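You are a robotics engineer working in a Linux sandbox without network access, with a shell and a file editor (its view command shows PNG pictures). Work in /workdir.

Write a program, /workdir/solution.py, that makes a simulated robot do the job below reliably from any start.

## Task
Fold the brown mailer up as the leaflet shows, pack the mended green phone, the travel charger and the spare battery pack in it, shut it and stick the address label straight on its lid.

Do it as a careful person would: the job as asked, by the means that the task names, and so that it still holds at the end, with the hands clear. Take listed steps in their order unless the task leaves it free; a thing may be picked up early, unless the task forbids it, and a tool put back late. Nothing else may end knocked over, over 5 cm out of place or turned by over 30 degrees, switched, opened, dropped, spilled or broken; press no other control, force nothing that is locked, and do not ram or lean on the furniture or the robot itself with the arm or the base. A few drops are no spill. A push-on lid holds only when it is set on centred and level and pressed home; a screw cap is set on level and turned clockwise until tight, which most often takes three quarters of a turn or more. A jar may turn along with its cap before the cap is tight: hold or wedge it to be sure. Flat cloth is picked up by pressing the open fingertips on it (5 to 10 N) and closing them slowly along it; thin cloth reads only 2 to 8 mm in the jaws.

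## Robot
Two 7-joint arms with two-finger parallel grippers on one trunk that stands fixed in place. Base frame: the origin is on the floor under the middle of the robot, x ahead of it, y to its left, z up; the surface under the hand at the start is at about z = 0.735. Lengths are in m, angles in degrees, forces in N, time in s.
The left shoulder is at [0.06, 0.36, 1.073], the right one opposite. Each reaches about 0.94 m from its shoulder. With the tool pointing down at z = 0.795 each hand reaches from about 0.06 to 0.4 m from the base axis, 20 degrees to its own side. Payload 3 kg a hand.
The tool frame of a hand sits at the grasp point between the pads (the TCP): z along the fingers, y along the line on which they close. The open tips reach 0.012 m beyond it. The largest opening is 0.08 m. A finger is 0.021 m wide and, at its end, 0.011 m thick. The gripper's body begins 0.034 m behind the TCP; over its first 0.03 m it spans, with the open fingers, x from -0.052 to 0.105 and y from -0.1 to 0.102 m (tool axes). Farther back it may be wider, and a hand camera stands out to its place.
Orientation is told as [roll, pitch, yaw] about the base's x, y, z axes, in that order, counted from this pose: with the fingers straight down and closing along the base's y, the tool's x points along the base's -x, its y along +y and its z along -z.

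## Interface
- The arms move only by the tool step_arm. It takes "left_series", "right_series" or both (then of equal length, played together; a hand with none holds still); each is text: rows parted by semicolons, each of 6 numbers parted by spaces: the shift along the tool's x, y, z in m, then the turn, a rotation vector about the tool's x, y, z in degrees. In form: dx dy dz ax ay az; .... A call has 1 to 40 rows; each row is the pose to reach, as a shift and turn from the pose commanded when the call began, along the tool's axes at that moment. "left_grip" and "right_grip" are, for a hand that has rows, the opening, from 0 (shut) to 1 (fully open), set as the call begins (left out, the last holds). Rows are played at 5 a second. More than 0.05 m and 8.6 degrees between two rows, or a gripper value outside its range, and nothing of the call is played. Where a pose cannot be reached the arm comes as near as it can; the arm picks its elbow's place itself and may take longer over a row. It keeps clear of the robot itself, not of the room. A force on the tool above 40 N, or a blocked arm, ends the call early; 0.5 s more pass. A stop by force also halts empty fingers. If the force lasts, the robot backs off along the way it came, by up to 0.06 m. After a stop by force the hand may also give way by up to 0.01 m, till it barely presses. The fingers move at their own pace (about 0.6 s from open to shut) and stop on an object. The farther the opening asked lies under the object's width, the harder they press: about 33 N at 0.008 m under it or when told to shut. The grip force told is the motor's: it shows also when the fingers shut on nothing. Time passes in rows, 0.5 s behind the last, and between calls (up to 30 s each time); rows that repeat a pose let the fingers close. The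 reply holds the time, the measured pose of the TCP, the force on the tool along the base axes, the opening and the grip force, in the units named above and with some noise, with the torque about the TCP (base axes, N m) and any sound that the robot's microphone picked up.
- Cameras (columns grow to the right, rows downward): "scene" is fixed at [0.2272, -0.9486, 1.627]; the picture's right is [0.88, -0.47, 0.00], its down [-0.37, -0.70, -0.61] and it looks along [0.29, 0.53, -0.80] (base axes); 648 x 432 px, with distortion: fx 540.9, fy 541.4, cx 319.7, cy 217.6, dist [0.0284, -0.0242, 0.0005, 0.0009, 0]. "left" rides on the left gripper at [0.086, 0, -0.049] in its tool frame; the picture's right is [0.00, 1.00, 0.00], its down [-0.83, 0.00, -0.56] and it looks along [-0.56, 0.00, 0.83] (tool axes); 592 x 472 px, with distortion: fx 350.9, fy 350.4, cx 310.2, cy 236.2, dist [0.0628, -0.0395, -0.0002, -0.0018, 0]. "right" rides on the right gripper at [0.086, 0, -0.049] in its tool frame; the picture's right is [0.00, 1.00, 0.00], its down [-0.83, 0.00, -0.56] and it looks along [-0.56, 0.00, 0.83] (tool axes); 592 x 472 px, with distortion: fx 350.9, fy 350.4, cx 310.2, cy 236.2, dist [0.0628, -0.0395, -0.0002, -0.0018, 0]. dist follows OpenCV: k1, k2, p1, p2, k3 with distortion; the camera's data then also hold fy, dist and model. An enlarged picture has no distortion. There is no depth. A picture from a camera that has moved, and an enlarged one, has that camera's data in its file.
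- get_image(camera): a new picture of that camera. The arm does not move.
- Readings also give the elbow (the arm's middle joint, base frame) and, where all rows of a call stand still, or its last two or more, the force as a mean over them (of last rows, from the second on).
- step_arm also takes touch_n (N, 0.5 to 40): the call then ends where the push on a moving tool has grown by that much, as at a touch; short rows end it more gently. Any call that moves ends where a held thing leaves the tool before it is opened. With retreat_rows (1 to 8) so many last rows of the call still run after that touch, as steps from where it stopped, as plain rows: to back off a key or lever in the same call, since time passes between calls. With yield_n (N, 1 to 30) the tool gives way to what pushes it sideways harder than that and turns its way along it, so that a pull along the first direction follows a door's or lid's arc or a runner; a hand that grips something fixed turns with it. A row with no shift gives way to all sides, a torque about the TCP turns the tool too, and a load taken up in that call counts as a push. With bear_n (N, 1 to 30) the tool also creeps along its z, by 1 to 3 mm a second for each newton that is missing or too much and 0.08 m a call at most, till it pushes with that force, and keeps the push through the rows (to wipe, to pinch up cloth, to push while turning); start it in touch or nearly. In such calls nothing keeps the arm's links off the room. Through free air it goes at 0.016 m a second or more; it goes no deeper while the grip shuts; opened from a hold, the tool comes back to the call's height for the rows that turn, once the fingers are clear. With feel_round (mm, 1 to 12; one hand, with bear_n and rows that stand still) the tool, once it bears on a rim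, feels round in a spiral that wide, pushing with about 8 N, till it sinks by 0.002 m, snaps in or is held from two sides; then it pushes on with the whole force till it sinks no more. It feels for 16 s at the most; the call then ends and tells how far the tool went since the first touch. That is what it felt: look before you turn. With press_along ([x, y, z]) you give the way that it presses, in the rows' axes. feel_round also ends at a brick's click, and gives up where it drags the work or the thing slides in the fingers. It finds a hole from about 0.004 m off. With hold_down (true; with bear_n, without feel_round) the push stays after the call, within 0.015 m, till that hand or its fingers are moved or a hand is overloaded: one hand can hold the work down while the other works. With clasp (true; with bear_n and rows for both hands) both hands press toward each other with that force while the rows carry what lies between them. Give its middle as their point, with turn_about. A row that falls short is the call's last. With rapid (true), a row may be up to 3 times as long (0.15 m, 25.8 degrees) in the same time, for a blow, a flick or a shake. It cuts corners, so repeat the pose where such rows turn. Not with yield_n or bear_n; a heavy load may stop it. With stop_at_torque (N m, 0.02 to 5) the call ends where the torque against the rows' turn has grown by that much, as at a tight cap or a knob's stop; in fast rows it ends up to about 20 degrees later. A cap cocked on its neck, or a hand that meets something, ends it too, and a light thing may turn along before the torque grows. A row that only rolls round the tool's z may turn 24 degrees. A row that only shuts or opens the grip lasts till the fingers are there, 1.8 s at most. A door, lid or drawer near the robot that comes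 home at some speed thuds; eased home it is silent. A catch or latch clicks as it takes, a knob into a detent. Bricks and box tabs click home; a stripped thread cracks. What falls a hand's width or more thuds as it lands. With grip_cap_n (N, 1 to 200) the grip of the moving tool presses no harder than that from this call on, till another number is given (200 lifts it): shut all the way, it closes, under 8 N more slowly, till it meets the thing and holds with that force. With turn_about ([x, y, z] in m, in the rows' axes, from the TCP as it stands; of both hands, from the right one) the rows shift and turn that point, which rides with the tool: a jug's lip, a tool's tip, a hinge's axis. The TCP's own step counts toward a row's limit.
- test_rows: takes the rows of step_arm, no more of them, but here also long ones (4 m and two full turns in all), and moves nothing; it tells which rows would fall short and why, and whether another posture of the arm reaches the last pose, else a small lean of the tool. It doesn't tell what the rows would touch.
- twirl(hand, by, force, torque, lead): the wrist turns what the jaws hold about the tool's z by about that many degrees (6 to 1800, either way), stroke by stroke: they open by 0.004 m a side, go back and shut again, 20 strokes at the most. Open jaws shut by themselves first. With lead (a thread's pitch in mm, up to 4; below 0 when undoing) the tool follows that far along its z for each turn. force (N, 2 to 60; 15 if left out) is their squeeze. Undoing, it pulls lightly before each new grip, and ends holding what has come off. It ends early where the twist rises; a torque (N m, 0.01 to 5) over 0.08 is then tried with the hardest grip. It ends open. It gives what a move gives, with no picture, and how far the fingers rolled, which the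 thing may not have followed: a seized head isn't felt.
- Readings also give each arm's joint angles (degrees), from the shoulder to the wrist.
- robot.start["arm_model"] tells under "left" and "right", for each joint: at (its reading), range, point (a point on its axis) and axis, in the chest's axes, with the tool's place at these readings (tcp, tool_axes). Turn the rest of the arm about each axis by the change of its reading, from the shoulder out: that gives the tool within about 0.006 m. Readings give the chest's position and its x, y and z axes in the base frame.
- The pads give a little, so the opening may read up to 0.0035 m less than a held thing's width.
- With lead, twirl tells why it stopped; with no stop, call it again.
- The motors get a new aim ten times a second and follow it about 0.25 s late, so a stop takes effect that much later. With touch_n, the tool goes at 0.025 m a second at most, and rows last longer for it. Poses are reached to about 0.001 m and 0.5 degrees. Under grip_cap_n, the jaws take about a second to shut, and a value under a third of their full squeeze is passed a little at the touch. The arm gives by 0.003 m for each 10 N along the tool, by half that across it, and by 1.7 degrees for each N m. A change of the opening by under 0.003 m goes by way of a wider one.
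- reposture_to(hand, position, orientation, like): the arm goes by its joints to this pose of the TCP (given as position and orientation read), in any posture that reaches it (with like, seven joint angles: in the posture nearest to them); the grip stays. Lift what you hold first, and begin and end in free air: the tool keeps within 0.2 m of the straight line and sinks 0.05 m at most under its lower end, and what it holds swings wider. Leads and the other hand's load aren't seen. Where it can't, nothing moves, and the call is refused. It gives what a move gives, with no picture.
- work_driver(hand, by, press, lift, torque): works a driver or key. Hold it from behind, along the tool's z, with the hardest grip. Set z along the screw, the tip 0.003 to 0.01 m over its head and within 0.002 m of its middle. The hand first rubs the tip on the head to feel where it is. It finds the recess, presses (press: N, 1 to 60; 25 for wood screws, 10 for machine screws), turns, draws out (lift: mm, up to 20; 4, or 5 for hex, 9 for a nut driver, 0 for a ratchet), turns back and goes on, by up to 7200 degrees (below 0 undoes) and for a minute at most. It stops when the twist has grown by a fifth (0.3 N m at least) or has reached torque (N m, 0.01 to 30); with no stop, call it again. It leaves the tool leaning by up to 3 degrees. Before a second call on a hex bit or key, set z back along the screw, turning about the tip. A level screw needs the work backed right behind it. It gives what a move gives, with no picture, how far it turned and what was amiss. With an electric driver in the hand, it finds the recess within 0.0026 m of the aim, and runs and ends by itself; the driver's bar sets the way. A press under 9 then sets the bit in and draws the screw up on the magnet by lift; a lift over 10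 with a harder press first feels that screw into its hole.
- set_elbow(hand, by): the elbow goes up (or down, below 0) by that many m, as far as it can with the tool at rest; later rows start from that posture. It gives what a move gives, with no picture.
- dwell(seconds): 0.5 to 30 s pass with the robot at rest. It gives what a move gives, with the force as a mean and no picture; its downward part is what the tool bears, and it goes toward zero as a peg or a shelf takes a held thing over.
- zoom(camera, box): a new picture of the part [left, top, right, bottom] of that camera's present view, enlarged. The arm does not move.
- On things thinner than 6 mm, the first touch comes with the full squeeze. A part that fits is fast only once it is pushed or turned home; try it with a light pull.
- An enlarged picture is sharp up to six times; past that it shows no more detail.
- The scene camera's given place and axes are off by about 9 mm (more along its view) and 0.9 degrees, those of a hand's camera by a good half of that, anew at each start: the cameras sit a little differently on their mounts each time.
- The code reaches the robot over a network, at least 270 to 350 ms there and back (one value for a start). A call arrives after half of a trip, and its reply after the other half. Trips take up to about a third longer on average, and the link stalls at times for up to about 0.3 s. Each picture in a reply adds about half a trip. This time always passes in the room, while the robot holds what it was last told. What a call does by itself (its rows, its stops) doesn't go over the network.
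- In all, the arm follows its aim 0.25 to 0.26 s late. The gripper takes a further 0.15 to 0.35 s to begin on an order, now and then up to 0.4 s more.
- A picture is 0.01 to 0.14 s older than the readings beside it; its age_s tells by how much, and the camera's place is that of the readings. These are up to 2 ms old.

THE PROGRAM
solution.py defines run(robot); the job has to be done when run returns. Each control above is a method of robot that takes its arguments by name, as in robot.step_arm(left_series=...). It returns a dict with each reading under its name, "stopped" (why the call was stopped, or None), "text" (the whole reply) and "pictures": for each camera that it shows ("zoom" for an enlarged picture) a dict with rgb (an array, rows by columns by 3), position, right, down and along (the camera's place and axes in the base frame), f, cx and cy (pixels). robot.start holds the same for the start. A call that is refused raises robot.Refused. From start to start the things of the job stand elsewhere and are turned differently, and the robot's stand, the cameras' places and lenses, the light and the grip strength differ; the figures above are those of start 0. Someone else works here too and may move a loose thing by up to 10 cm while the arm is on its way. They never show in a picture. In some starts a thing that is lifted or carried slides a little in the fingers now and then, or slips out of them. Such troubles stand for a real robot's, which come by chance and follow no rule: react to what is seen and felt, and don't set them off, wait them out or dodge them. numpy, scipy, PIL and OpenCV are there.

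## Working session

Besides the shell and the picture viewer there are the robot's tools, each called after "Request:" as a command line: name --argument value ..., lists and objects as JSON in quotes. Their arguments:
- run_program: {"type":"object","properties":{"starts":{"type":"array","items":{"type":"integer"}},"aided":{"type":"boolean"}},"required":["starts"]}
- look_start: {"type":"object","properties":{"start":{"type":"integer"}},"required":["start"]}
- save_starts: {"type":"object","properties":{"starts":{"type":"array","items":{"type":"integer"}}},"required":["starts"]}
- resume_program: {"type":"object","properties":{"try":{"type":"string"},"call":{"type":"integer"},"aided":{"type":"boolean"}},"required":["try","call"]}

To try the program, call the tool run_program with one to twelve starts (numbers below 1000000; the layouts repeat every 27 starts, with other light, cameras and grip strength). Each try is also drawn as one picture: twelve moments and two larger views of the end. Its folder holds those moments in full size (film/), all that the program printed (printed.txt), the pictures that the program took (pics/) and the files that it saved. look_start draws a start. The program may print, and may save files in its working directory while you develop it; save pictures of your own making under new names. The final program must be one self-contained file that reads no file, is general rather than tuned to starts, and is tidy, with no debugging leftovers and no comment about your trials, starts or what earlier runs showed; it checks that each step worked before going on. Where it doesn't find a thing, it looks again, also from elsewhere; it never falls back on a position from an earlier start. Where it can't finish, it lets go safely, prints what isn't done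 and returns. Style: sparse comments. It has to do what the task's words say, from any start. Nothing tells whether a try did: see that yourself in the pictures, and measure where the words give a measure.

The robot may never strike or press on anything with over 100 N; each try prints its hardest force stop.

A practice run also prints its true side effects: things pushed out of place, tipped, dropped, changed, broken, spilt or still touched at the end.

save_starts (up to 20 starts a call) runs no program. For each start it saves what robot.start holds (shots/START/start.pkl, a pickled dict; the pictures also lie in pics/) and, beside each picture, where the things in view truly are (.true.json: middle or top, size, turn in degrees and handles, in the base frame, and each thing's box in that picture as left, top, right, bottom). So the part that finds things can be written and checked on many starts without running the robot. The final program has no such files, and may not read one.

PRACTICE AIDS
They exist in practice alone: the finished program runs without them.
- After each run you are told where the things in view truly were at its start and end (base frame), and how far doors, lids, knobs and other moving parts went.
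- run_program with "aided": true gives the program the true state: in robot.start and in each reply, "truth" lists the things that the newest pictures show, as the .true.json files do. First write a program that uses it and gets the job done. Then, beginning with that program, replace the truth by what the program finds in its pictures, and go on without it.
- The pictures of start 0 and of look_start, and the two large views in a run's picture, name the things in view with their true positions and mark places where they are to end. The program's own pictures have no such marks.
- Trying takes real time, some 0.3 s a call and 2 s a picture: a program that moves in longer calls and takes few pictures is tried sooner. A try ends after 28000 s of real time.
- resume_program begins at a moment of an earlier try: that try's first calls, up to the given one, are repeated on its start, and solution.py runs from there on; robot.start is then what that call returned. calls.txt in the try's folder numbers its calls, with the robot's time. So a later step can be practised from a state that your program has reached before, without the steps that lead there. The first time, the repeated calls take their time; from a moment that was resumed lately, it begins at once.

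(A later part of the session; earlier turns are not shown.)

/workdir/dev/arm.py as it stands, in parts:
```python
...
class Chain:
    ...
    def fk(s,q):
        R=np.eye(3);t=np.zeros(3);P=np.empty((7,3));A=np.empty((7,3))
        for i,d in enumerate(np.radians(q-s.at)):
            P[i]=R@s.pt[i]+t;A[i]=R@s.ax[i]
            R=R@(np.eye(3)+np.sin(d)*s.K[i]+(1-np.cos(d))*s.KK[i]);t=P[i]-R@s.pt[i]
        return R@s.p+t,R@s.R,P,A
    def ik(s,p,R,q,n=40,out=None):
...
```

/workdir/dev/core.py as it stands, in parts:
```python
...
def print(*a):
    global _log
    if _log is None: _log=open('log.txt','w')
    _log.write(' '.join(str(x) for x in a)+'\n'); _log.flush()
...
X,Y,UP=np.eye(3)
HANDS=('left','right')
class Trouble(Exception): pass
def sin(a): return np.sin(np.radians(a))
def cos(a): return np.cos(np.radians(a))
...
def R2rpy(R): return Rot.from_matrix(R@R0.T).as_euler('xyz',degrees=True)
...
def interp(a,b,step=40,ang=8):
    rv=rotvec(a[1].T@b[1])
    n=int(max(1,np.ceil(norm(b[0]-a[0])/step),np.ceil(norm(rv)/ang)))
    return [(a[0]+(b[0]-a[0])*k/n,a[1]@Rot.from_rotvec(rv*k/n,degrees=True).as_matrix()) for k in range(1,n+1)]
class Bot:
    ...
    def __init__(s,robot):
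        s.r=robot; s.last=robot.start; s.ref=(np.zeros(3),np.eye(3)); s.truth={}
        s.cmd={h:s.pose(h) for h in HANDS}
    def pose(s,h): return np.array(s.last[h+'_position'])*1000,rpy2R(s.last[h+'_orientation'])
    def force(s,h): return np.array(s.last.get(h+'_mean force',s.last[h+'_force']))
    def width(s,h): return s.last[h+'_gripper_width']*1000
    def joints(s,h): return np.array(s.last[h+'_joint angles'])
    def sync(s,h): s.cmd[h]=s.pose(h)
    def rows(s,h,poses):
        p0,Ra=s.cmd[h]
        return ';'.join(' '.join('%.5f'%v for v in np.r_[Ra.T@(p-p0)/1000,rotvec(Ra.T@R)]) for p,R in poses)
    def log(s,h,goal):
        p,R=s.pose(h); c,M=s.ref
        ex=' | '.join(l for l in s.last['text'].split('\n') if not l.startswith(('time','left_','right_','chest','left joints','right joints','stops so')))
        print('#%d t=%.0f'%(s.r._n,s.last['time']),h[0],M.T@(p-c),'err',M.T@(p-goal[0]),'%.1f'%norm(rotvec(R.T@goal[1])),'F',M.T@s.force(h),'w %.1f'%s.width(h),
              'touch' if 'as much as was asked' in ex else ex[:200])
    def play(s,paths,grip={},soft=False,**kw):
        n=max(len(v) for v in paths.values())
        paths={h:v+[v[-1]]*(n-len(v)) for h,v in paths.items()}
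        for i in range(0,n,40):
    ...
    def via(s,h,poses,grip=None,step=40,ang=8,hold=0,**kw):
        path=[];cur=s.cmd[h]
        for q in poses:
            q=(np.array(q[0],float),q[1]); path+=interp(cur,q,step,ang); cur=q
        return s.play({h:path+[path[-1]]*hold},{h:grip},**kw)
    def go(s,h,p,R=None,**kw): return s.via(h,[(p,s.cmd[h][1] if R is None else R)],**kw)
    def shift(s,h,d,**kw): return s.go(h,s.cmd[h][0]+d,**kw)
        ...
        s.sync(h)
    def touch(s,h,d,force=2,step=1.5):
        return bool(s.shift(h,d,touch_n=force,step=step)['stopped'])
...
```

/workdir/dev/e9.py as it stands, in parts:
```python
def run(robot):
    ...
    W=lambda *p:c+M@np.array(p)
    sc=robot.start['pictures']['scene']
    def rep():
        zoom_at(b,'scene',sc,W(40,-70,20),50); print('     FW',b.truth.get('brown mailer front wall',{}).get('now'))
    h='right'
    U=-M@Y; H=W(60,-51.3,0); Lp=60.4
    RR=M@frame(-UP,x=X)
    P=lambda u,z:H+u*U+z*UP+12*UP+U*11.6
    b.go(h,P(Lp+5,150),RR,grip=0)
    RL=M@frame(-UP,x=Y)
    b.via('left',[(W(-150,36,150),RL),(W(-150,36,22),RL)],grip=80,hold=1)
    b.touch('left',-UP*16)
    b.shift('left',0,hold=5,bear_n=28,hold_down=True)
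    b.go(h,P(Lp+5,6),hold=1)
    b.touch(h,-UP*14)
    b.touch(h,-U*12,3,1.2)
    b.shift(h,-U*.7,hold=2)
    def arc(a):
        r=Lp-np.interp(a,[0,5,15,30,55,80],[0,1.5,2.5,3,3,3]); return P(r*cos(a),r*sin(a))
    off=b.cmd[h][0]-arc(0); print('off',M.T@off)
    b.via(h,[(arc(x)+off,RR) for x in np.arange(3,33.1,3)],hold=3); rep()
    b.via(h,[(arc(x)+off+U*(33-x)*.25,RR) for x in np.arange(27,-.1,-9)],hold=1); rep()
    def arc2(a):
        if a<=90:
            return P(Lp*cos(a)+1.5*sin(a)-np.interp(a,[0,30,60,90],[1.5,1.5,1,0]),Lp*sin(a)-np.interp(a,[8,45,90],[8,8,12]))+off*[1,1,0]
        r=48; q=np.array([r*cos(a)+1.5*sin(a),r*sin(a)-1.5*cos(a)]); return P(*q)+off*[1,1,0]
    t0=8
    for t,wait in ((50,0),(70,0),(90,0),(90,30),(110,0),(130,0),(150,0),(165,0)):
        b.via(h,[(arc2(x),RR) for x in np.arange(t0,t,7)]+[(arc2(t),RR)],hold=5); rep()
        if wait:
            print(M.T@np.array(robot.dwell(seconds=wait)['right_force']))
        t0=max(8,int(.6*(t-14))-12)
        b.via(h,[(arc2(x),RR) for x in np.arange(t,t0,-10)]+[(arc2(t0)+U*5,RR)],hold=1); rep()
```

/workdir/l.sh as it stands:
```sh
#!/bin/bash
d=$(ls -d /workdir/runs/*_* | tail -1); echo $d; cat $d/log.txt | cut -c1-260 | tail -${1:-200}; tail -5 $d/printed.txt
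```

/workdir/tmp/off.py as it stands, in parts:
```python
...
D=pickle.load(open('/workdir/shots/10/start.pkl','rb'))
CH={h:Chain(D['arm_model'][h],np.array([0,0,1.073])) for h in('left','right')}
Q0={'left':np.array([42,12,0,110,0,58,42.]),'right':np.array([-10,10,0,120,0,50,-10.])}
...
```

Request:
run_program --starts '[8]' --aided true

```text
start 8: the program crashed; ended at 8 s after 2 calls; force stops 0; side effects: none; picture: runs/022_start8/film.png
truly, at the start (base frame, m): brown mailer middle [0.47, -0.364, 0.738], turned -102.0 degrees; mended green phone middle [0.41, -0.639, 0.743], turned 100.0 degrees; brown mailer inside top [0.474, -0.364, 0.74], turned -102.0 degrees; travel charger middle [0.517, -0.763, 0.745], turned -76.0 degrees; spare battery pack middle [0.721, -0.733, 0.743], turned 151.0 degrees; address label middle [0.539, -0.03, 0.81], turned -92.0 degrees; label feeder middle [0.582, -0.031, 0.772], turned -92.0 degrees; pressure plate middle [0.655, 0.12, 0.749], turned -90.0 degrees; brown mailer right wall top middle [0.437, -0.518, 0.738], turned to -0.0 degrees (shut 90.0, open 0.0); brown mailer right outer wall middle [0.444, -0.485, 0.738], turned to -0.0 degrees (shut 90.0, open 0.0); brown mailer right inner wall middle [0.43, -0.55, 0.738], turned to -0.0 degrees (shut 90.0, open 0.0); brown mailer right back ear middle [0.526, -0.49, 0.738], turned to 0.0 degrees (shut 90.0, open 0.0); thumb nut middle [0.515, 0.105, 0.744], turned 90.0 degrees; brown mailer right front ear middle [0.368, -0.457, 0.738], turned to -0.0 degrees (shut 90.0, open 0.0); brown mailer right lid wing middle [0.607, -0.499, 0.738], turned to 0.0 degrees (shut 90.0, open 0.0); brown mailer left inner wall middle [0.51, -0.177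, 0.738], turned to -0.0 degrees (shut 90.0, open 0.0)
truly, at the end (base frame, m): brown mailer middle [0.47, -0.364, 0.738], turned -102.0 degrees; mended green phone middle [0.41, -0.639, 0.743], turned 100.0 degrees; brown mailer inside top [0.474, -0.364, 0.74], turned -102.0 degrees; travel charger middle [0.517, -0.763, 0.745], turned -76.0 degrees; spare battery pack middle [0.721, -0.733, 0.743], turned 151.0 degrees; address label middle [0.539, -0.03, 0.81], turned -92.0 degrees; brown mailer right front ear middle [0.368, -0.457, 0.738], turned to -0.0 degrees (shut 90.0, open 0.0); brown mailer front wall middle [0.39, -0.346, 0.738], turned to 0.0 degrees (shut 90.0, open 0.0); label feeder middle [0.582, -0.031, 0.772], turned -92.0 degrees; brown mailer left inner wall middle [0.51, -0.177, 0.738], turned to -0.0 degrees (shut 90.0, open 0.0); brown mailer right outer wall middle [0.444, -0.485, 0.738], turned to -0.0 degrees (shut 90.0, open 0.0); brown mailer left wall top middle [0.503, -0.209, 0.738], turned to -0.0 degrees (shut 90.0, open 0.0); brown mailer right wall top middle [0.437, -0.518, 0.738], turned to -0.0 degrees (shut 90.0, open 0.0); brown mailer left back ear middle [0.572, -0.27, 0.738], turned to 0.0 degrees (shut 90.0, open 0.0); brown mailer left outer wall middle [0.496, -0.242, 0.738], turned to -0.0 degrees (shut 90.0, open 0.0); brown mailer left front ear middle [0.415, -0.237, 0.738], turned to -0.0 degrees (shut 90.0, open 0.0)
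truly, parts that move: brown mailer right wall top turns from 90 (shut) to 0 (open) degrees: -0 at the start, -0 to -0 on the way, -0 at the end; brown mailer right outer wall turns from 90 (shut) to 0 (open) degrees: -0 at the start, -0 to -0 on the way, -0 at the end; brown mailer right inner wall turns from 90 (shut) to 0 (open) degrees: -0 at the start, -0 to -0 on the way, -0 at the end; brown mailer right back ear turns from 90 (shut) to 0 (open) degrees: 0 at the start, 0 to 0 on the way, 0 at the end; brown mailer right front ear turns from 90 (shut) to 0 (open) degrees: -0 at the start, -0 to -0 on the way, -0 at the end; brown mailer right lid wing turns from 90 (shut) to 0 (open) degrees: 0 at the start, 0 to 0 on the way, 0 at the end; brown mailer left inner wall turns from 90 (shut) to 0 (open) degrees: -0 at the start, -0 to -0 on the way, -0 at the end; brown mailer front wall turns from 90 (shut) to 0 (open) degrees: 0 at the start, 0 to 0 on the way, 0 at the end
Traceback (most recent call last):
  File "solution.py", line 140, in run
    b.via('left',[(W(-150,36,150),RL),(W(-150,36,22),RL)],grip=80,hold=1)
    ~~~~~^^^^^^^^^^^^^^^^^^^^^^^^^^^^^^^^^^^^^^^^^^^^^^^^^^^^^^^^^^^^^^^^
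  File "solution.py", line 82, in via
    return s.play({h:path+[path[-1]]*hold},{h:grip},**kw)
           ~~~~~~^^^^^^^^^^^^^^^^^^^^^^^^^^^^^^^^^^^^^^^^
  File "solution.py", line 73, in play
    if not soft: raise Trouble('out of reach')
                 ^^^^^^^^^^^^^^^^^^^^^^^^^^^^^
<run_path>.Trouble: out of reach
```

```bash
cd /workdir && ./l.sh | grep -v "pic #"
```

```text
/workdir/runs/022_start8
#2 t=4 r [  60.6 -129.   161.6] err [ 0.6 -0.7 -0.4] 0.4 F [-0.3 -0.7  0.3] w 0.0 
#3 t=8 l [-231.2   59.2  203.2] err [-81.2  23.2 181.2] 64.7 F [-0.2 -0.2  0.3] w 80.0 left hand out of reach, approached as far as the arm can: row 14 (row 14: joint 7 at its end (1 is at the shoulder); short by 0.013 m and 9.0 degrees)
[array([ 90. ,  74.9, -82.9,  76. ,  73.7,  87. , 118.6]), array([ -52. ,  -47.8,   61.8,  173.8,   57. ,   50.7, -122.6])]
           ~~~~~~^^^^^^^^^^^^^^^^^^^^^^^^^^^^^^^^^^^^^^^^
  File "solution.py", line 73, in play
    if not soft: raise Trouble('out of reach')
                 ^^^^^^^^^^^^^^^^^^^^^^^^^^^^^
<run_path>.Trouble: out of reach
```

```bash
cd /workdir && python3 - <<'EOF'
s=open('dev/core.py').read()
s=s.replace("""        s.cmd={h:s.pose(h) for h in HANDS}
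""","""        s.cmd={h:s.pose(h) for h in HANDS}
        s.chain={h:Chain((robot.start.get('arm_model') or ARM)[h],np.array(robot.start['chest position'])) for h in HANDS}
    def posture(s,h,p,R,out=0):
        ch=s.chain[h]; best=None
        for q7 in (-45,-150,60):
            q=np.array([42,12,0,110,0,58,q7] if h=='left' else [-10,10,0,120,0,50,q7],float)
            for pp,RR in interp(ch.fk(q)[:2],(p,R),80,25): q,e=ch.ik(pp,RR,q,n=5,out=out)
            q,e=ch.ik(p,R,q,out=out)
            if best is None or e<best[1]-.3: best=q,e
            if e<.5: break
        return best
    def fly(s,h,p,R,out=0):
        q,e=s.posture(h,p,R,out)
        if e>3: raise Trouble('out of reach')
        s.last=s.r.reposture_to(hand=h,position=[float(v)/1000 for v in p],orientation=[float(v) for v in R2rpy(R)],like=[float(v) for v in q])
        s.cmd[h]=(np.array(p,float),R); s.log(h,s.cmd[h]); print('   q',q,s.joints(h))
""")
open('dev/core.py','w').write(s)
import pickle
D=pickle.load(open('shots/8/start.pkl','rb'))
print(D.keys())
open('dev/armdata.py','w').write('ARM='+repr(D['arm_model'])+'\n')
s=open('dev/e9.py').read()
s=s.replace("b.go(h,P(Lp+5,150),RR,grip=0)","b.fly(h,P(Lp+5,150),RR);b.shift(h,0,grip=0)")
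s=s.replace("b.via('left',[(W(-150,36,150),RL),(W(-150,36,22),RL)],grip=80,hold=1)","b.fly('left',W(-150,36,150),RL);b.go('left',W(-150,36,22),grip=80,hold=1)")
open('dev/e9.py','w').write(s)
EOF
cat > mk.sh <<'EOF'
#!/bin/bash
cd /workdir; cat dev/core.py dev/arm.py dev/armdata.py dev/model.py dev/$1.py > solution.py; python3 -m py_compile solution.py
EOF
chmod +x mk.sh; ./mk.sh e9
```

```text
dict_keys(['stopped', 'text', 'time', 'left_position', 'left_orientation', 'left_force', 'left_torque', 'left_gripper_width', 'left_gripper_force', 'left_joint angles', 'left_elbow', 'right_position', 'right_orientation', 'right_force', 'right_torque', 'right_gripper_width', 'right_gripper_force', 'right_joint angles', 'right_elbow', 'chest position', 'chest axes', 'pictures', 'arm_model'])
```

Request:
run_program --starts '[8]' --aided true

```text
start 8: the program crashed; ended at 0 s after 0 calls; force stops 0; side effects: none; picture: runs/023_start8/film.png
truly, at the start (base frame, m): brown mailer middle [0.47, -0.364, 0.738], turned -102.0 degrees; mended green phone middle [0.41, -0.639, 0.743], turned 100.0 degrees; brown mailer inside top [0.474, -0.364, 0.74], turned -102.0 degrees; travel charger middle [0.517, -0.763, 0.745], turned -76.0 degrees; spare battery pack middle [0.721, -0.733, 0.743], turned 151.0 degrees; address label middle [0.539, -0.03, 0.81], turned -92.0 degrees; label feeder middle [0.582, -0.031, 0.772], turned -92.0 degrees; pressure plate middle [0.655, 0.12, 0.749], turned -90.0 degrees; brown mailer right wall top middle [0.437, -0.518, 0.738], turned to -0.0 degrees (shut 90.0, open 0.0); brown mailer right outer wall middle [0.444, -0.485, 0.738], turned to -0.0 degrees (shut 90.0, open 0.0); brown mailer right inner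 wall middle [0.43, -0.55, 0.738], turned to -0.0 degrees (shut 90.0, open 0.0); brown mailer right back ear middle [0.526, -0.49, 0.738], turned to 0.0 degrees (shut 90.0, open 0.0); thumb nut middle [0.515, 0.105, 0.744], turned 90.0 degrees; brown mailer right front ear middle [0.368, -0.457, 0.738], turned to -0.0 degrees (shut 90.0, open 0.0); brown mailer right lid wing middle [0.607, -0.499, 0.738], turned to 0.0 degrees (shut 90.0, open 0.0); brown mailer left inner wall middle [0.51, -0.177, 0.738], turned to -0.0 degrees (shut 90.0, open 0.0)
truly, at the end (base frame, m): brown mailer middle [0.47, -0.364, 0.738], turned -102.0 degrees; mended green phone middle [0.41, -0.639, 0.743], turned 100.0 degrees; brown mailer inside top [0.474, -0.364, 0.74], turned -102.0 degrees; travel charger middle [0.517, -0.763, 0.745], turned -76.0 degrees; spare battery pack middle [0.721, -0.733, 0.743], turned 151.0 degrees; address label middle [0.539, -0.03, 0.81], turned -92.0 degrees; label feeder middle [0.582, -0.031, 0.772], turned -92.0 degrees; pressure plate middle [0.655, 0.12, 0.749], turned -90.0 degrees; brown mailer right wall top middle [0.437, -0.518, 0.738], turned to -0.0 degrees (shut 90.0, open 0.0); brown mailer right outer wall middle [0.444, -0.485, 0.738], turned to -0.0 degrees (shut 90.0, open 0.0); brown mailer right inner wall middle [0.43, -0.55, 0.738], turned to -0.0 degrees (shut 90.0, open 0.0); brown mailer right back ear middle [0.526, -0.49, 0.738], turned to 0.0 degrees (shut 90.0, open 0.0); thumb nut middle [0.515, 0.105, 0.744], turned 90.0 degrees; brown mailer right front ear middle [0.368, -0.457, 0.738], turned to -0.0 degrees (shut 90.0, open 0.0); brown mailer right lid wing middle [0.607, -0.499, 0.738], turned to 0.0 degrees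 (shut 90.0, open 0.0); brown mailer left inner wall middle [0.51, -0.177, 0.738], turned to -0.0 degrees (shut 90.0, open 0.0)
truly, parts that move: brown mailer right wall top turns from 90 (shut) to 0 (open) degrees: -0 at the start, -0 to -0 on the way, -0 at the end; brown mailer right outer wall turns from 90 (shut) to 0 (open) degrees: -0 at the start, -0 to -0 on the way, -0 at the end; brown mailer right inner wall turns from 90 (shut) to 0 (open) degrees: -0 at the start, -0 to -0 on the way, -0 at the end; brown mailer right back ear turns from 90 (shut) to 0 (open) degrees: 0 at the start, 0 to 0 on the way, 0 at the end; brown mailer right front ear turns from 90 (shut) to 0 (open) degrees: -0 at the start, -0 to -0 on the way, -0 at the end; brown mailer right lid wing turns from 90 (shut) to 0 (open) degrees: 0 at the start, 0 to 0 on the way, 0 at the end; brown mailer left inner wall turns from 90 (shut) to 0 (open) degrees: -0 at the start, -0 to -0 on the way, -0 at the end
Traceback (most recent call last):
  File "solution.py", line 239, in run
    b.fly(h,P(Lp+5,150),RR);b.shift(h,0,grip=0)
    ~~~~~^^^^^^^^^^^^^^^^^^
  File "solution.py", line 50, in fly
    if e>3: raise Trouble('out of reach')
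            ^^^^^^^^^^^^^^^^^^^^^^^^^^^^^
<run_path>.Trouble: out of reach
```

```bash
cd /workdir && ./l.sh | grep -v "pic #"
```

```text
/workdir/runs/023_start8
    ~~~~~^^^^^^^^^^^^^^^^^^
  File "solution.py", line 50, in fly
    if e>3: raise Trouble('out of reach')
            ^^^^^^^^^^^^^^^^^^^^^^^^^^^^^
<run_path>.Trouble: out of reach
cat: /workdir/runs/023_start8/log.txt: No such file or directory
```

Request:
run_program --starts '[15]' --aided true

```text
start 15: the program ran to its end; ended at 126 s after 47 calls; force stops 0; side effects: pk box left side is still touched; pk box left inner is still touched; picture: runs/024_start15/film.png
truly, at the start (base frame, m): brown mailer middle [0.504, -0.378, 0.738], turned -69.0 degrees; mended green phone middle [0.439, -0.641, 0.743], turned -89.0 degrees; brown mailer inside top [0.508, -0.376, 0.74], turned -69.0 degrees; travel charger middle [0.737, -0.673, 0.745], turned -80.0 degrees; spare battery pack middle [0.579, -0.725, 0.743], turned 26.0 degrees; address label middle [0.529, -0.034, 0.81], turned -87.0 degrees; label feeder middle [0.572, -0.032, 0.772], turned -87.0 degrees; brown mailer left inner wall middle [0.435, -0.2, 0.738], turned to -0.0 degrees (shut 90.0, open 0.0); brown mailer front wall middle [0.428, -0.407, 0.738], turned to 0.0 degrees (shut 90.0, open 0.0); brown mailer left wall top middle [0.447, -0.231, 0.738], turned to -0.0 degrees (shut 90.0, open 0.0); brown mailer left front ear middle [0.388, -0.302, 0.738], turned to -0.0 degrees (shut 90.0, open 0.0); brown mailer left back ear middle [0.538, -0.243, 0.738], turned to 0.0 degrees (shut 90.0, open 0.0); brown mailer right front ear middle [0.471, -0.512, 0.738], turned to -0.0 degrees (shut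 90.0, open 0.0); brown mailer left outer wall middle [0.459, -0.262, 0.738], turned to -0.0 degrees (shut 90.0, open 0.0); brown mailer left lid wing middle [0.618, -0.221, 0.738], turned to 0.0 degrees (shut 90.0, open 0.0); thumb nut middle [0.44, 0.105, 0.744], turned 90.0 degrees
truly, at the end (base frame, m): brown mailer middle [0.505, -0.379, 0.739], turned -69.0 degrees; mended green phone middle [0.439, -0.641, 0.743], turned -89.0 degrees; brown mailer inside top [0.509, -0.377, 0.74], turned -69.0 degrees; travel charger middle [0.737, -0.673, 0.745], turned -80.0 degrees; spare battery pack middle [0.579, -0.725, 0.743], turned 26.0 degrees; address label middle [0.529, -0.034, 0.81], turned -87.0 degrees; brown mailer left wall top middle [0.448, -0.232, 0.738], turned to -0.2 degrees (shut 90.0, open 0.0); brown mailer left outer wall middle [0.46, -0.263, 0.738], turned to -0.0 degrees (shut 90.0, open 0.0); brown mailer left inner wall middle [0.436, -0.201, 0.738], turned to 0.2 degrees (shut 90.0, open 0.0); brown mailer left back ear middle [0.539, -0.245, 0.739], turned to 0.1 degrees (shut 90.0, open 0.0); brown mailer right front ear middle [0.471, -0.513, 0.739], turned to -0.0 degrees (shut 90.0, open 0.0); brown mailer front wall middle [0.429, -0.409, 0.739], turned to -0.0 degrees (shut 90.0, open 0.0); brown mailer left front ear middle [0.389, -0.303, 0.739], turned to -0.0 degrees (shut 90.0, open 0.0); brown mailer right outer wall middle [0.55, -0.494, 0.739], turned to -0.0 degrees (shut 90.0, open 0.0); brown mailer left lid wing middle [0.619, -0.223, 0.738], turned to 0.0 degrees (shut 90.0, open 0.0); brown mailer right wall top middle [0.563, -0.526, 0.739], turned to -0.0 degrees (shut 90.0, open 0.0)
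truly, parts that move: brown mailer left inner wall turns from 90 (shut) to 0 (open) degrees: -0 at the start, -0 to 0.2 on the way, 0.2 at the end; brown mailer front wall turns from 90 (shut) to 0 (open) degrees: 0 at the start, 0 to 0 on the way, -0 at the end; brown mailer left wall top turns from 90 (shut) to 0 (open) degrees: -0 at the start, -0.2 to -0 on the way, -0.2 at the end; brown mailer left front ear turns from 90 (shut) to 0 (open) degrees: -0 at the start, -0 to -0 on the way, -0 at the end; brown mailer left back ear turns from 90 (shut) to 0 (open) degrees: 0 at the start, 0 to 0.1 on the way, 0.1 at the end; brown mailer right front ear turns from 90 (shut) to 0 (open) degrees: -0 at the start, -0 to -0 on the way, -0 at the end; brown mailer left outer wall turns from 90 (shut) to 0 (open) degrees: -0 at the start, -0 to -0 on the way, -0 at the end; brown mailer left lid wing turns from 90 (shut) to 0 (open) degrees: 0 at the start, 0 to 0 on the way, 0 at the end
```

```bash
cd /workdir && ./l.sh | grep -v "pic #"
```

```text
/workdir/runs/024_start15
#2 t=4 r [  60.  -128.2  162.4] err [0.  0.1 0.4] 0.2 F [ 0.5 -0.8  0.1] w 79.9 
   q [ -19.   -11.8   -0.2  161.9   -0.1   29.9 -130.4] [ -15.5  -11.9   -4.   161.8   -1.3   30.1 -129.7]
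#3 t=5 r [  60.  -128.2  161.7] err [ 0.   0.1 -0.3] 0.2 F [ 0.  -0.2 -0. ] w 0.2 
#4 t=10 l [-149.8   35.9  149.9] err [ 0.2 -0.1 -0.1] 0.2 F [ 0.9 -0.   0.4] w 79.8 
   q [  54.    42.3    0.1   83.2   -0.1   54.5 -104.5] [  52.1   42.2    2.7   83.4   -2.3   54.3 -103.4]
#5 t=12 l [-151.    34.6   21.5] err [-1.  -1.4 -0.5] 0.1 F [ 0.1  0.2 -0.3] w 79.8 
#6 t=14 l [-149.9   35.7   13.7] err [ 0.1 -0.3  7.7] 0.1 F [-0.2  0.4  0.4] w 79.8 touch
#7 t=16 l [-149.9   35.8   13.3] err [ 0.1 -0.2 -0.4] 0.1 F [-11.   -4.1  22.8] w 79.8 
#8 t=18 r [  61.3 -127.6   17.9] err [ 1.3  0.7 -0.1] 0.2 F [-0.4 -0.  -0.1] w 0.2 
#9 t=21 r [  59.8 -128.4   10.6] err [-0.2 -0.1  6.6] 0.1 F [0.6 1.2 1.8] w 0.2 touch
#10 t=22 r [  59.4 -128.1   10.6] err [ -0.6 -11.8   0. ] 0.1 F [1.6 0.  2.1] w 0.2 touch
#11 t=24 r [  59.2 -128.2   10.5] err [-0.8 -0.8 -0.1] 0.1 F [-0.5 -1.1  2.1] w 0.2 
off [ 0.  -4.1 -1.4]
#12 t=27 r [  58.8 -115.6   40.6] err [-1.2 -0.4 -1.3] 0.1 F [ 0.1 -0.  -0.3] w 0.2 
     FW -0.0
#14 t=30 r [  58.8 -135.    10.3] err [-1.2  0.7 -0.3] 0.1 F [2.  1.5 0.5] w 0.2 
     FW -0.0
#16 t=34 r [  58.7 -106.5   49.1] err [-1.3 -0.7 -0.7] 0.1 F [-0.1  0.1  0.3] w 0.2 
     FW -0.0
#18 t=37 r [  58.9 -129.8   13.5] err [-1.1  0.6  0.1] 0.1 F [-0.3 -0.6 -0.1] w 0.2 
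     FW -0.0
#20 t=41 r [ 58.9 -87.6  58.3] err [-1.1  0.8 -0.2] 0.1 F [ 0. -0.  0.] w 0.2 
     FW -0.0
#22 t=45 r [  59.1 -126.9   24.9] err [-0.9  0.6 -0.7] 0.1 F [ 0.2 -1.6 -0.1] w 0.2 
     FW -0.0
#24 t=49 r [ 59.3 -69.8  59.7] err [-0.7 -1.3 -0.7] 0.1 F [0.1 0.  0.2] w 0.2 
     FW -0.0
#26 t=52 r [  59.4 -121.9   35.9] err [-0.6  0.1 -1. ] 0.1 F [ 0.6 -0.8 -0.2] w 0.2 
     FW -0.0
#28 t=57 r [ 60.4 -68.2  59.2] err [ 0.4  0.3 -1.2] 0.1 F [ 0.2  0.3 -0.1] w 0.2 
     FW -0.0
[-0.3  0.1  0. ]
#31 t=91 r [  59.8 -120.8   35.7] err [-0.2  1.2 -1.2] 0.1 F [-0.2 -0.6  0.3] w 0.2 
     FW -0.0
#33 t=96 r [ 60.2 -50.1  57.2] err [ 0.2  1.9 -0.4] 0.1 F [ 0.1  0.1 -0.4] w 0.2 
     FW -0.0
#35 t=99 r [  59.5 -114.1   45.8] err [-0.5  0.4 -0.9] 0.1 F [ 0.4  0.3 -0.5] w 0.2 
     FW -0.0
#37 t=104 r [ 59.2 -38.   48.6] err [-0.8 -0.7 -1.1] 0.1 F [ 0.1 -0.   0. ] w 0.2 
     FW -0.0
#39 t=108 r [  60.5 -105.3   52.5] err [ 0.5 -0.2 -1.1] 0.1 F [ 0.4 -0.3 -0.1] w 0.2 
     FW -0.0
#41 t=113 r [ 60.1 -25.2  37.3] err [0.1 0.9 0. ] 0.1 F [ 0.  -0.2 -0.1] w 0.2 
     FW -0.0
#43 t=116 r [ 59.2 -93.6  57.7] err [-0.8  0.7 -0.6] 0.1 F [ 0.3  0.2 -0.3] w 0.2 
     FW -0.0
#45 t=122 r [ 59.9 -21.1  25.8] err [-0.1 -0.1 -0.1] 0.1 F [-0.2 -0.2 -0.3] w 0.2 
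     FW -0.0
#47 t=126 r [ 60.7 -86.1  59.5] err [ 0.7 -0.5 -0.6] 0.1 F [-0.4  0.5  0.2] w 0.2 
     FW -0.0
```

```bash
cd /workdir && cat > dev/fold.py <<'EOF'
TIP,BACK=12,11.6
def pry(b,h,H,U,L,ang,push=5,R=None):
    """H: point on the hinge, U: outward."""
    R=b.cmd[h][1] if R is None else R
    P=lambda u,z:H+(u+BACK)*U+(z+TIP)*UP
    b.go(h,P(L+5,3.5),R,hold=1)
    b.touch(h,-UP*10)
    for i in range(3):
        b.shift(h,UP*.5,hold=1)
        b.touch(h,-U*12,3.5,1.2)
        if (b.pose(h)[0]-P(L,0))@U<2: break
    p0=b.cmd[h][0]
    n=int(np.ceil(L*np.radians(ang)/max(1.5,L/45)))
    rows=[(p0,R)]*4+[(p0+U*L*(cos(a)-1)+UP*L*sin(a),R) for a in np.linspace(0,ang,n+1)[1:]]
    b.play({h:rows},bear_n=push,press_along=[float(v) for v in -R.T@U])
    return p0
EOF
python3 - <<'EOF'
s=open('/workdir/dev/e9.py').read()
a=s.index("    b.go(h,P(Lp+5,6),hold=1)"); e=s.index("    def arc2")
s=s[:a]+"""    p0=pry(b,h,H,U,Lp,33); rep()
    off=p0-P(Lp,0); print('off',M.T@off)
    if (b.pose(h)[0]-p0)@U<-20: return
    b.via(h,[(P(Lp*cos(x),Lp*sin(x))+off+U*(33-x)*.25,RR) for x in np.arange(27,-.1,-9)],hold=1); rep()
"""+s[e:]
open('/workdir/dev/e9.py','w').write(s)
EOF
sed -i 's#dev/model.py#dev/model.py dev/fold.py#' mk.sh; ./mk.sh e9
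```

```text
(no output)
```

Request:
run_program --starts '[15]' --aided true

```text
start 15: the program crashed; ended at 21 s after 8 calls; force stops 1, the hardest at 40 N; side effects: pk box left side is still touched; pk box left inner is still touched; picture: runs/025_start15/film.png
truly, at the start (base frame, m): brown mailer middle [0.504, -0.378, 0.738], turned -69.0 degrees; mended green phone middle [0.439, -0.641, 0.743], turned -89.0 degrees; brown mailer inside top [0.508, -0.376, 0.74], turned -69.0 degrees; travel charger middle [0.737, -0.673, 0.745], turned -80.0 degrees; spare battery pack middle [0.579, -0.725, 0.743], turned 26.0 degrees; address label middle [0.529, -0.034, 0.81], turned -87.0 degrees; label feeder middle [0.572, -0.032, 0.772], turned -87.0 degrees; brown mailer left inner wall middle [0.435, -0.2, 0.738], turned to -0.0 degrees (shut 90.0, open 0.0); brown mailer front wall middle [0.428, -0.407, 0.738], turned to 0.0 degrees (shut 90.0, open 0.0); brown mailer left wall top middle [0.447, -0.231, 0.738], turned to -0.0 degrees (shut 90.0, open 0.0); brown mailer left front ear middle [0.388, -0.302, 0.738], turned to -0.0 degrees (shut 90.0, open 0.0); brown mailer left back ear middle [0.538, -0.243, 0.738], turned to 0.0 degrees (shut 90.0, open 0.0); brown mailer right front ear middle [0.471, -0.512, 0.738], turned to -0.0 degrees (shut 90.0, open 0.0); brown mailer left outer wall middle [0.459, -0.262, 0.738], turned to -0.0 degrees (shut 90.0, open 0.0); brown mailer left lid wing middle [0.618, -0.221, 0.738], turned to 0.0 degrees (shut 90.0, open 0.0); thumb nut middle [0.44, 0.105, 0.744], turned 90.0 degrees
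truly, at the end (base frame, m): brown mailer middle [0.505, -0.378, 0.739], turned -69.0 degrees; mended green phone middle [0.439, -0.641, 0.743], turned -89.0 degrees; brown mailer inside top [0.508, -0.376, 0.74], turned -69.0 degrees; travel charger middle [0.737, -0.673, 0.745], turned -80.0 degrees; spare battery pack middle [0.579, -0.725, 0.743], turned 26.0 degrees; address label middle [0.529, -0.034, 0.81], turned -87.0 degrees; brown mailer left wall top middle [0.447, -0.231, 0.738], turned to 0.0 degrees (shut 90.0, open 0.0); brown mailer left outer wall middle [0.459, -0.262, 0.738], turned to -0.0 degrees (shut 90.0, open 0.0); brown mailer left inner wall middle [0.435, -0.2, 0.738], turned to -0.0 degrees (shut 90.0, open 0.0); brown mailer left back ear middle [0.538, -0.244, 0.739], turned to 0.0 degrees (shut 90.0, open 0.0); brown mailer right front ear middle [0.471, -0.512, 0.739], turned to -0.0 degrees (shut 90.0, open 0.0); brown mailer front wall middle [0.428, -0.408, 0.739], turned to -0.0 degrees (shut 90.0, open 0.0); brown mailer left front ear middle [0.388, -0.302, 0.739], turned to 0.0 degrees (shut 90.0, open 0.0); brown mailer left lid wing middle [0.618, -0.221, 0.739], turned to 0.0 degrees (shut 90.0, open 0.0); brown mailer right outer wall middle [0.55, -0.493, 0.739], turned to 0.0 degrees (shut 90.0, open 0.0); brown mailer back wall middle [0.581, -0.348, 0.739], turned to 0.0 degrees (shut 90.0, open 0.0)
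truly, parts that move: brown mailer left inner wall turns from 90 (shut) to 0 (open) degrees: -0 at the start, -0 to 0.1 on the way, -0 at the end; brown mailer front wall turns from 90 (shut) to 0 (open) degrees: 0 at the start, 0 to 0 on the way, -0 at the end; brown mailer left wall top turns from 90 (shut) to 0 (open) degrees: -0 at the start, -0 to -0 on the way, 0 at the end; brown mailer left front ear turns from 90 (shut) to 0 (open) degrees: -0 at the start, -0 to -0 on the way, 0 at the end; brown mailer left back ear turns from 90 (shut) to 0 (open) degrees: 0 at the start, 0 to 0 on the way, 0 at the end; brown mailer right front ear turns from 90 (shut) to 0 (open) degrees: -0 at the start, -0 to -0 on the way, -0 at the end; brown mailer left outer wall turns from 90 (shut) to 0 (open) degrees: -0 at the start, -0 to -0 on the way, -0 at the end; brown mailer left lid wing turns from 90 (shut) to 0 (open) degrees: 0 at the start, 0 to 0 on the way, 0 at the end
Traceback (most recent call last):
  File "solution.py", line 260, in run
    p0=pry(b,h,H,U,Lp,33); rep()
  File "solution.py", line 234, in pry
    b.touch(h,-UP*10)
    ~~~~~~~^^^^^^^^^^
  File "solution.py", line 108, in touch
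    return bool(s.shift(h,d,touch_n=force,step=step)['stopped'])
                ~~~~~~~^^^^^^^^^^^^^^^^^^^^^^^^^^^^^
  File "solution.py", line 99, in shift
    def shift(s,h,d,**kw): return s.go(h,s.cmd[h][0]+d,**kw)
                                  ~~~~^^^^^^^^^^^^^^^^^^^^^^
  File "solution.py", line 98, in go
    def go(s,h,p,R=None,**kw): return s.via(h,[(p,s.cmd[h][1] if R is None else R)],**kw)
                                      ~~~~~^^^^^^^^^^^^^^^^^^^^^^^^^^^^^^^^^^^^^^^^^^^^^^
  File "solution.py", line 97, in via
    return s.play({h:path+[path[-1]]*hold},{h:grip},**kw)
           ~~~~~~^^^^^^^^^^^^^^^^^^^^^^^^^^^^^^^^^^^^^^^^
  File "solution.py", line 90, in play
    if not soft and 'as much as was asked' not in s.last['text']: raise Trouble(s.last['stopped'])
                                                                  ^^^^^^^^^^^^^^^^^^^^^^^^^^^^^^^^
<run_path>.Trouble: stopped in row 6 (right hand): the force on the tool passed its limit at 40 N (the readings are from after the stop); the commanded pose is now the measured one
```

```bash
cd /workdir && ./l.sh | grep -v "pic #" | tail -n +9
```

```text
#7 t=17 l [-149.8   35.7   13.3] err [ 0.2 -0.3 -0.3] 0.1 F [-11.6  -3.8  22.9] w 79.8 
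#8 t=19 r [  61.  -127.5   15.7] err [1.  0.8 0.2] 0.2 F [ 0.1 -0.5 -0.5] w 0.0 
#9 t=21 r [  60.3 -128.2   10.4] err [0.3 0.1 4.9] 0.2 F [0.6 0.3 0.8] w 0.0 stopped in row 6 (right hand): the force on the tool passed its limit at 40 N (the readings are from after the stop); the commanded pose is now the measured one
           ~~~~~~^^^^^^^^^^^^^^^^^^^^^^^^^^^^^^^^^^^^^^^^
  File "solution.py", line 90, in play
    if not soft and 'as much as was asked' not in s.last['text']: raise Trouble(s.last['stopped'])
                                                                  ^^^^^^^^^^^^^^^^^^^^^^^^^^^^^^^^
<run_path>.Trouble: stopped in row 6 (right hand): the force on the tool passed its limit at 40 N (the readings are from after the stop); the commanded pose is now the measured one
```

```bash
cd /workdir && sed -i "s/def touch(s,h,d,force=2,step=1.5):/def touch(s,h,d,force=2,step=1):/; s/return bool(s.shift(h,d,touch_n=force,step=step)\['stopped'\])/return bool(s.shift(h,d,touch_n=force,step=step,soft=True)['stopped'])/" dev/core.py && sed -i 's/b.touch(h,-U\*12,3.5,1.2)/b.touch(h,-U*12,3.5,1)/' dev/fold.py && ./mk.sh e9
```

```text
(no output)
```

Request:
run_program --starts '[15]' --aided true

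```text
start 15: the program ran to its end; ended at 130 s after 47 calls; force stops 0; side effects: pk box left side is still touched; pk box left inner is still touched; picture: runs/026_start15/film.png
truly, at the start (base frame, m): brown mailer middle [0.504, -0.378, 0.738], turned -69.0 degrees; mended green phone middle [0.439, -0.641, 0.743], turned -89.0 degrees; brown mailer inside top [0.508, -0.376, 0.74], turned -69.0 degrees; travel charger middle [0.737, -0.673, 0.745], turned -80.0 degrees; spare battery pack middle [0.579, -0.725, 0.743], turned 26.0 degrees; address label middle [0.529, -0.034, 0.81], turned -87.0 degrees; label feeder middle [0.572, -0.032, 0.772], turned -87.0 degrees; brown mailer left inner wall middle [0.435, -0.2, 0.738], turned to -0.0 degrees (shut 90.0, open 0.0); brown mailer front wall middle [0.428, -0.407, 0.738], turned to 0.0 degrees (shut 90.0, open 0.0); brown mailer left wall top middle [0.447, -0.231, 0.738], turned to -0.0 degrees (shut 90.0, open 0.0); brown mailer left front ear middle [0.388, -0.302, 0.738], turned to -0.0 degrees (shut 90.0, open 0.0); brown mailer left back ear middle [0.538, -0.243, 0.738], turned to 0.0 degrees (shut 90.0, open 0.0); brown mailer right front ear middle [0.471, -0.512, 0.738], turned to -0.0 degrees (shut 90.0, open 0.0); brown mailer left outer wall middle [0.459, -0.262, 0.738], turned to -0.0 degrees (shut 90.0, open 0.0); brown mailer left lid wing middle [0.618, -0.221, 0.738], turned to 0.0 degrees (shut 90.0, open 0.0); thumb nut middle [0.44, 0.105, 0.744], turned 90.0 degrees
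truly, at the end (base frame, m): brown mailer middle [0.517, -0.377, 0.739], turned -65.0 degrees; mended green phone middle [0.439, -0.641, 0.743], turned -89.0 degrees; brown mailer inside top [0.521, -0.375, 0.74], turned -65.0 degrees; travel charger middle [0.737, -0.673, 0.745], turned -80.0 degrees; spare battery pack middle [0.579, -0.725, 0.743], turned 26.0 degrees; address label middle [0.529, -0.034, 0.81], turned -87.0 degrees; brown mailer left wall top middle [0.451, -0.234, 0.738], turned to -0.4 degrees (shut 90.0, open 0.0); brown mailer left outer wall middle [0.465, -0.265, 0.739], turned to -0.0 degrees (shut 90.0, open 0.0); brown mailer left inner wall middle [0.438, -0.204, 0.738], turned to 0.4 degrees (shut 90.0, open 0.0); brown mailer left back ear middle [0.543, -0.241, 0.739], turned to 0.5 degrees (shut 90.0, open 0.0); brown mailer front wall middle [0.443, -0.411, 0.739], turned to 0.0 degrees (shut 90.0, open 0.0); brown mailer right front ear middle [0.491, -0.513, 0.739], turned to -0.1 degrees (shut 90.0, open 0.0); brown mailer left front ear middle [0.397, -0.309, 0.739], turned to 0.4 degrees (shut 90.0, open 0.0); brown mailer right outer wall middle [0.569, -0.49, 0.739], turned to 0.2 degrees (shut 90.0, open 0.0); brown mailer left lid wing middle [0.621, -0.214, 0.739], turned to 0.8 degrees (shut 90.0, open 0.0); brown mailer right wall top middle [0.583, -0.521, 0.739], turned to -0.2 degrees (shut 90.0, open 0.0)
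truly, parts that move: brown mailer left inner wall turns from 90 (shut) to 0 (open) degrees: -0 at the start, -0 to 0.4 on the way, 0.4 at the end; brown mailer front wall turns from 90 (shut) to 0 (open) degrees: 0 at the start, 0 to 13.1 on the way, 0 at the end; brown mailer left wall top turns from 90 (shut) to 0 (open) degrees: -0 at the start, -0.5 to -0 on the way, -0.4 at the end; brown mailer left front ear turns from 90 (shut) to 0 (open) degrees: -0 at the start, -0 to 7.2 on the way, 0.4 at the end; brown mailer left back ear turns from 90 (shut) to 0 (open) degrees: 0 at the start, 0 to 8.2 on the way, 0.5 at the end; brown mailer right front ear turns from 90 (shut) to 0 (open) degrees: -0 at the start, -0.1 to -0 on the way, -0.1 at the end; brown mailer left outer wall turns from 90 (shut) to 0 (open) degrees: -0 at the start, -0 to 8.9 on the way, -0 at the end; brown mailer left lid wing turns from 90 (shut) to 0 (open) degrees: 0 at the start, 0 to 4.5 on the way, 0.8 at the end
```

```bash
cd /workdir && ./l.sh | grep -v "pic #" | tail -n +9
```

```text
#7 t=17 l [-150.1   36.    13.2] err [-0.1 -0.  -0.3] 0.1 F [-13.4  -3.1  23.2] w 79.8 
#8 t=19 r [  61.5 -127.6   15.8] err [1.5 0.7 0.3] 0.2 F [-0.2 -0.8 -0.8] w 0.0 
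#9 t=22 r [  59.8 -128.3   10.8] err [-0.2  0.   5.3] 0.2 F [-0.2 -0.  -0.3] w 0.0 touch
#10 t=23 r [  59.9 -128.    10.5] err [-0.1  0.3 -0.8] 0.2 F [-0.1 -0.3  0.3] w 0.0 
#11 t=25 r [  60.4 -122.5   11.2] err [ 0.4 -6.2 -0.1] 0.2 F [ 0.7 -0.1  0.1] w 0.0 touch
#12 t=32 r [  60.2 -117.    42.8] err [ 0.2 -4.2 -1.4] 0.2 F [-0.3 -3.6 -1.4] w 0.0 
     FW 7.0
off [ 0.   0.7 -0.7]
#14 t=34 r [  60.1 -128.9   11. ] err [ 0.1  2.  -0.3] 0.2 F [ 1.1  0.9 -0.6] w 0.0 
     FW 0.6
#16 t=38 r [  63.  -102.    48.6] err [ 3.  -1.  -1.2] 0.4 F [  7.7 -11.2   0.1] w 0.0 
     FW 13.1
#18 t=41 r [  60.  -123.9   12. ] err [-0.   1.7 -1.4] 0.2 F [-1.1  0.2  0.3] w 0.0 
     FW 0.0
#20 t=46 r [ 61.  -82.1  58.7] err [1.  1.5 0.2] 0.2 F [-0.1  0.1  0.2] w 0.0 
     FW 0.0
#22 t=49 r [  60.2 -120.    25.7] err [0.2 2.6 0.1] 0.2 F [ 0.  -0.2 -0.4] w 0.0 
     FW 0.0
#24 t=53 r [ 60.4 -61.   60.5] err [0.4 2.7 0.1] 0.2 F [-0.  -0.2  0.1] w 0.0 
     FW 0.0
#26 t=56 r [  59.8 -115.8   36.5] err [-0.2  1.4 -0.4] 0.2 F [ 0.   0.6 -0.3] w 0.0 
     FW 0.0
#28 t=61 r [ 61.4 -61.3  61.5] err [1.4 2.4 1.1] 0.2 F [-0.2  0.1 -0.2] w 0.0 
     FW 0.0
[-0.3  0.1  0.2]
#31 t=95 r [  61.3 -115.1   36.5] err [ 1.3  2.1 -0.4] 0.2 F [ 0.2  0.8 -0.5] w 0.0 
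     FW 0.0
#33 t=100 r [ 60.4 -44.3  57.3] err [ 0.4  2.9 -0.3] 0.2 F [ 0.1 -0.1  0.1] w 0.0 
     FW 0.0
#35 t=103 r [  60.1 -106.4   47.5] err [0.1 3.3 0.8] 0.2 F [-0.  -0.1  0.3] w 0.0 
     FW 0.0
#37 t=108 r [ 59.3 -30.1  49.9] err [-0.7  2.4  0.2] 0.2 F [-0.  -0.1  0. ] w 0.0 
     FW 0.0
#39 t=111 r [ 59.6 -98.   52.7] err [-0.4  2.3 -0.9] 0.2 F [-0.3  0.3  0.6] w 0.0 
     FW 0.0
#41 t=117 r [ 60.3 -18.7  37.5] err [0.3 2.7 0.2] 0.2 F [ 0.1 -0.1 -0.1] w 0.0 
     FW 0.0
#43 t=120 r [ 60.7 -86.9  58.8] err [0.7 2.6 0.5] 0.2 F [ 0.3  0.3 -1.1] w 0.0 
     FW 0.0
#45 t=126 r [ 60.7 -14.2  25.9] err [0.7 2.  0. ] 0.2 F [0.  0.2 0. ] w 0.0 
     FW 0.0
#47 t=130 r [ 61.  -78.4  59.8] err [ 1.   2.4 -0.3] 0.2 F [-0.3 -0.6  0.3] w 0.0 
     FW 0.0
```

```bash
cd /workdir && python3 - <<'EOF'
s=open('/workdir/dev/e9.py').read()
s=s.replace("b.fly('left',W(-150,36,150),RL);b.go('left',W(-150,36,22),grip=80,hold=1)","b.fly('left',W(-125,-10,150),RL);b.go('left',W(-125,-10,18),grip=80,hold=1)")
s=s.replace("b.touch('left',-UP*16)","b.touch('left',-UP*10)")
s=s.replace("    def arc2","""    if b.truth['brown mailer front wall']['now']<3: return
    b.shift('left',UP*6); b.go('left',W(-125,33,18),hold=1); b.touch('left',-UP*10); b.shift('left',0,hold=5,bear_n=30,hold_down=True)
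    def arc2""")
s=s.replace("        if wait:","        if b.truth['brown mailer front wall']['now']<t-20: return\n        if wait:")
open('/workdir/dev/e9.py','w').write(s)
EOF
./mk.sh e9
```

```text
(no output)
```

Request:
run_program --starts '[15]' --aided true

```text
start 15: the program ran to its end; ended at 37 s after 16 calls; force stops 0; side effects: pk box is still touched; pk box left inner is still touched; picture: runs/027_start15/film.png
truly, at the start (base frame, m): brown mailer middle [0.504, -0.378, 0.738], turned -69.0 degrees; mended green phone middle [0.439, -0.641, 0.743], turned -89.0 degrees; brown mailer inside top [0.508, -0.376, 0.74], turned -69.0 degrees; travel charger middle [0.737, -0.673, 0.745], turned -80.0 degrees; spare battery pack middle [0.579, -0.725, 0.743], turned 26.0 degrees; address label middle [0.529, -0.034, 0.81], turned -87.0 degrees; label feeder middle [0.572, -0.032, 0.772], turned -87.0 degrees; brown mailer left inner wall middle [0.435, -0.2, 0.738], turned to -0.0 degrees (shut 90.0, open 0.0); brown mailer front wall middle [0.428, -0.407, 0.738], turned to 0.0 degrees (shut 90.0, open 0.0); brown mailer left wall top middle [0.447, -0.231, 0.738], turned to -0.0 degrees (shut 90.0, open 0.0); brown mailer left front ear middle [0.388, -0.302, 0.738], turned to -0.0 degrees (shut 90.0, open 0.0); brown mailer left back ear middle [0.538, -0.243, 0.738], turned to 0.0 degrees (shut 90.0, open 0.0); brown mailer right front ear middle [0.471, -0.512, 0.738], turned to -0.0 degrees (shut 90.0, open 0.0); brown mailer left outer wall middle [0.459, -0.262, 0.738], turned to -0.0 degrees (shut 90.0, open 0.0); brown mailer left lid wing middle [0.618, -0.221, 0.738], turned to 0.0 degrees (shut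 90.0, open 0.0); thumb nut middle [0.44, 0.105, 0.744], turned 90.0 degrees
truly, at the end (base frame, m): brown mailer middle [0.507, -0.378, 0.738], turned -68.0 degrees; mended green phone middle [0.439, -0.641, 0.743], turned -89.0 degrees; brown mailer inside top [0.511, -0.376, 0.74], turned -68.0 degrees; travel charger middle [0.737, -0.673, 0.745], turned -80.0 degrees; spare battery pack middle [0.579, -0.725, 0.743], turned 26.0 degrees; address label middle [0.529, -0.034, 0.81], turned -87.0 degrees; brown mailer left outer wall middle [0.46, -0.263, 0.738], turned to 0.0 degrees (shut 90.0, open 0.0); brown mailer left wall top middle [0.447, -0.232, 0.738], turned to -0.7 degrees (shut 90.0, open 0.0); brown mailer left inner wall middle [0.435, -0.201, 0.738], turned to 0.8 degrees (shut 90.0, open 0.0); brown mailer left front ear middle [0.39, -0.304, 0.739], turned to 1.2 degrees (shut 90.0, open 0.0); brown mailer front wall middle [0.431, -0.409, 0.739], turned to 0.3 degrees (shut 90.0, open 0.0); brown mailer right front ear middle [0.475, -0.512, 0.739], turned to -0.0 degrees (shut 90.0, open 0.0); brown mailer left back ear middle [0.539, -0.243, 0.739], turned to 1.0 degrees (shut 90.0, open 0.0); brown mailer right outer wall middle [0.554, -0.493, 0.739], turned to 0.2 degrees (shut 90.0, open 0.0); brown mailer back wall middle [0.583, -0.347, 0.739], turned to 0.0 degrees (shut 90.0, open 0.0); brown mailer right wall top middle [0.566, -0.524, 0.739], turned to -0.0 degrees (shut 90.0, open 0.0)
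truly, parts that move: brown mailer left inner wall turns from 90 (shut) to 0 (open) degrees: -0 at the start, -0 to 0.8 on the way, 0.8 at the end; brown mailer front wall turns from 90 (shut) to 0 (open) degrees: 0 at the start, 0 to 0.3 on the way, 0.3 at the end; brown mailer left wall top turns from 90 (shut) to 0 (open) degrees: -0 at the start, -0.7 to -0 on the way, -0.7 at the end; brown mailer left front ear turns from 90 (shut) to 0 (open) degrees: -0 at the start, -0 to 1.2 on the way, 1.2 at the end; brown mailer left back ear turns from 90 (shut) to 0 (open) degrees: 0 at the start, 0 to 1.1 on the way, 1 at the end; brown mailer right front ear turns from 90 (shut) to 0 (open) degrees: -0 at the start, -0 to -0 on the way, -0 at the end; brown mailer left outer wall turns from 90 (shut) to 0 (open) degrees: -0 at the start, -0 to -0 on the way, 0 at the end; brown mailer left lid wing turns from 90 (shut) to 0 (open) degrees: 0 at the start, 0 to 0 on the way, 0 at the end
```

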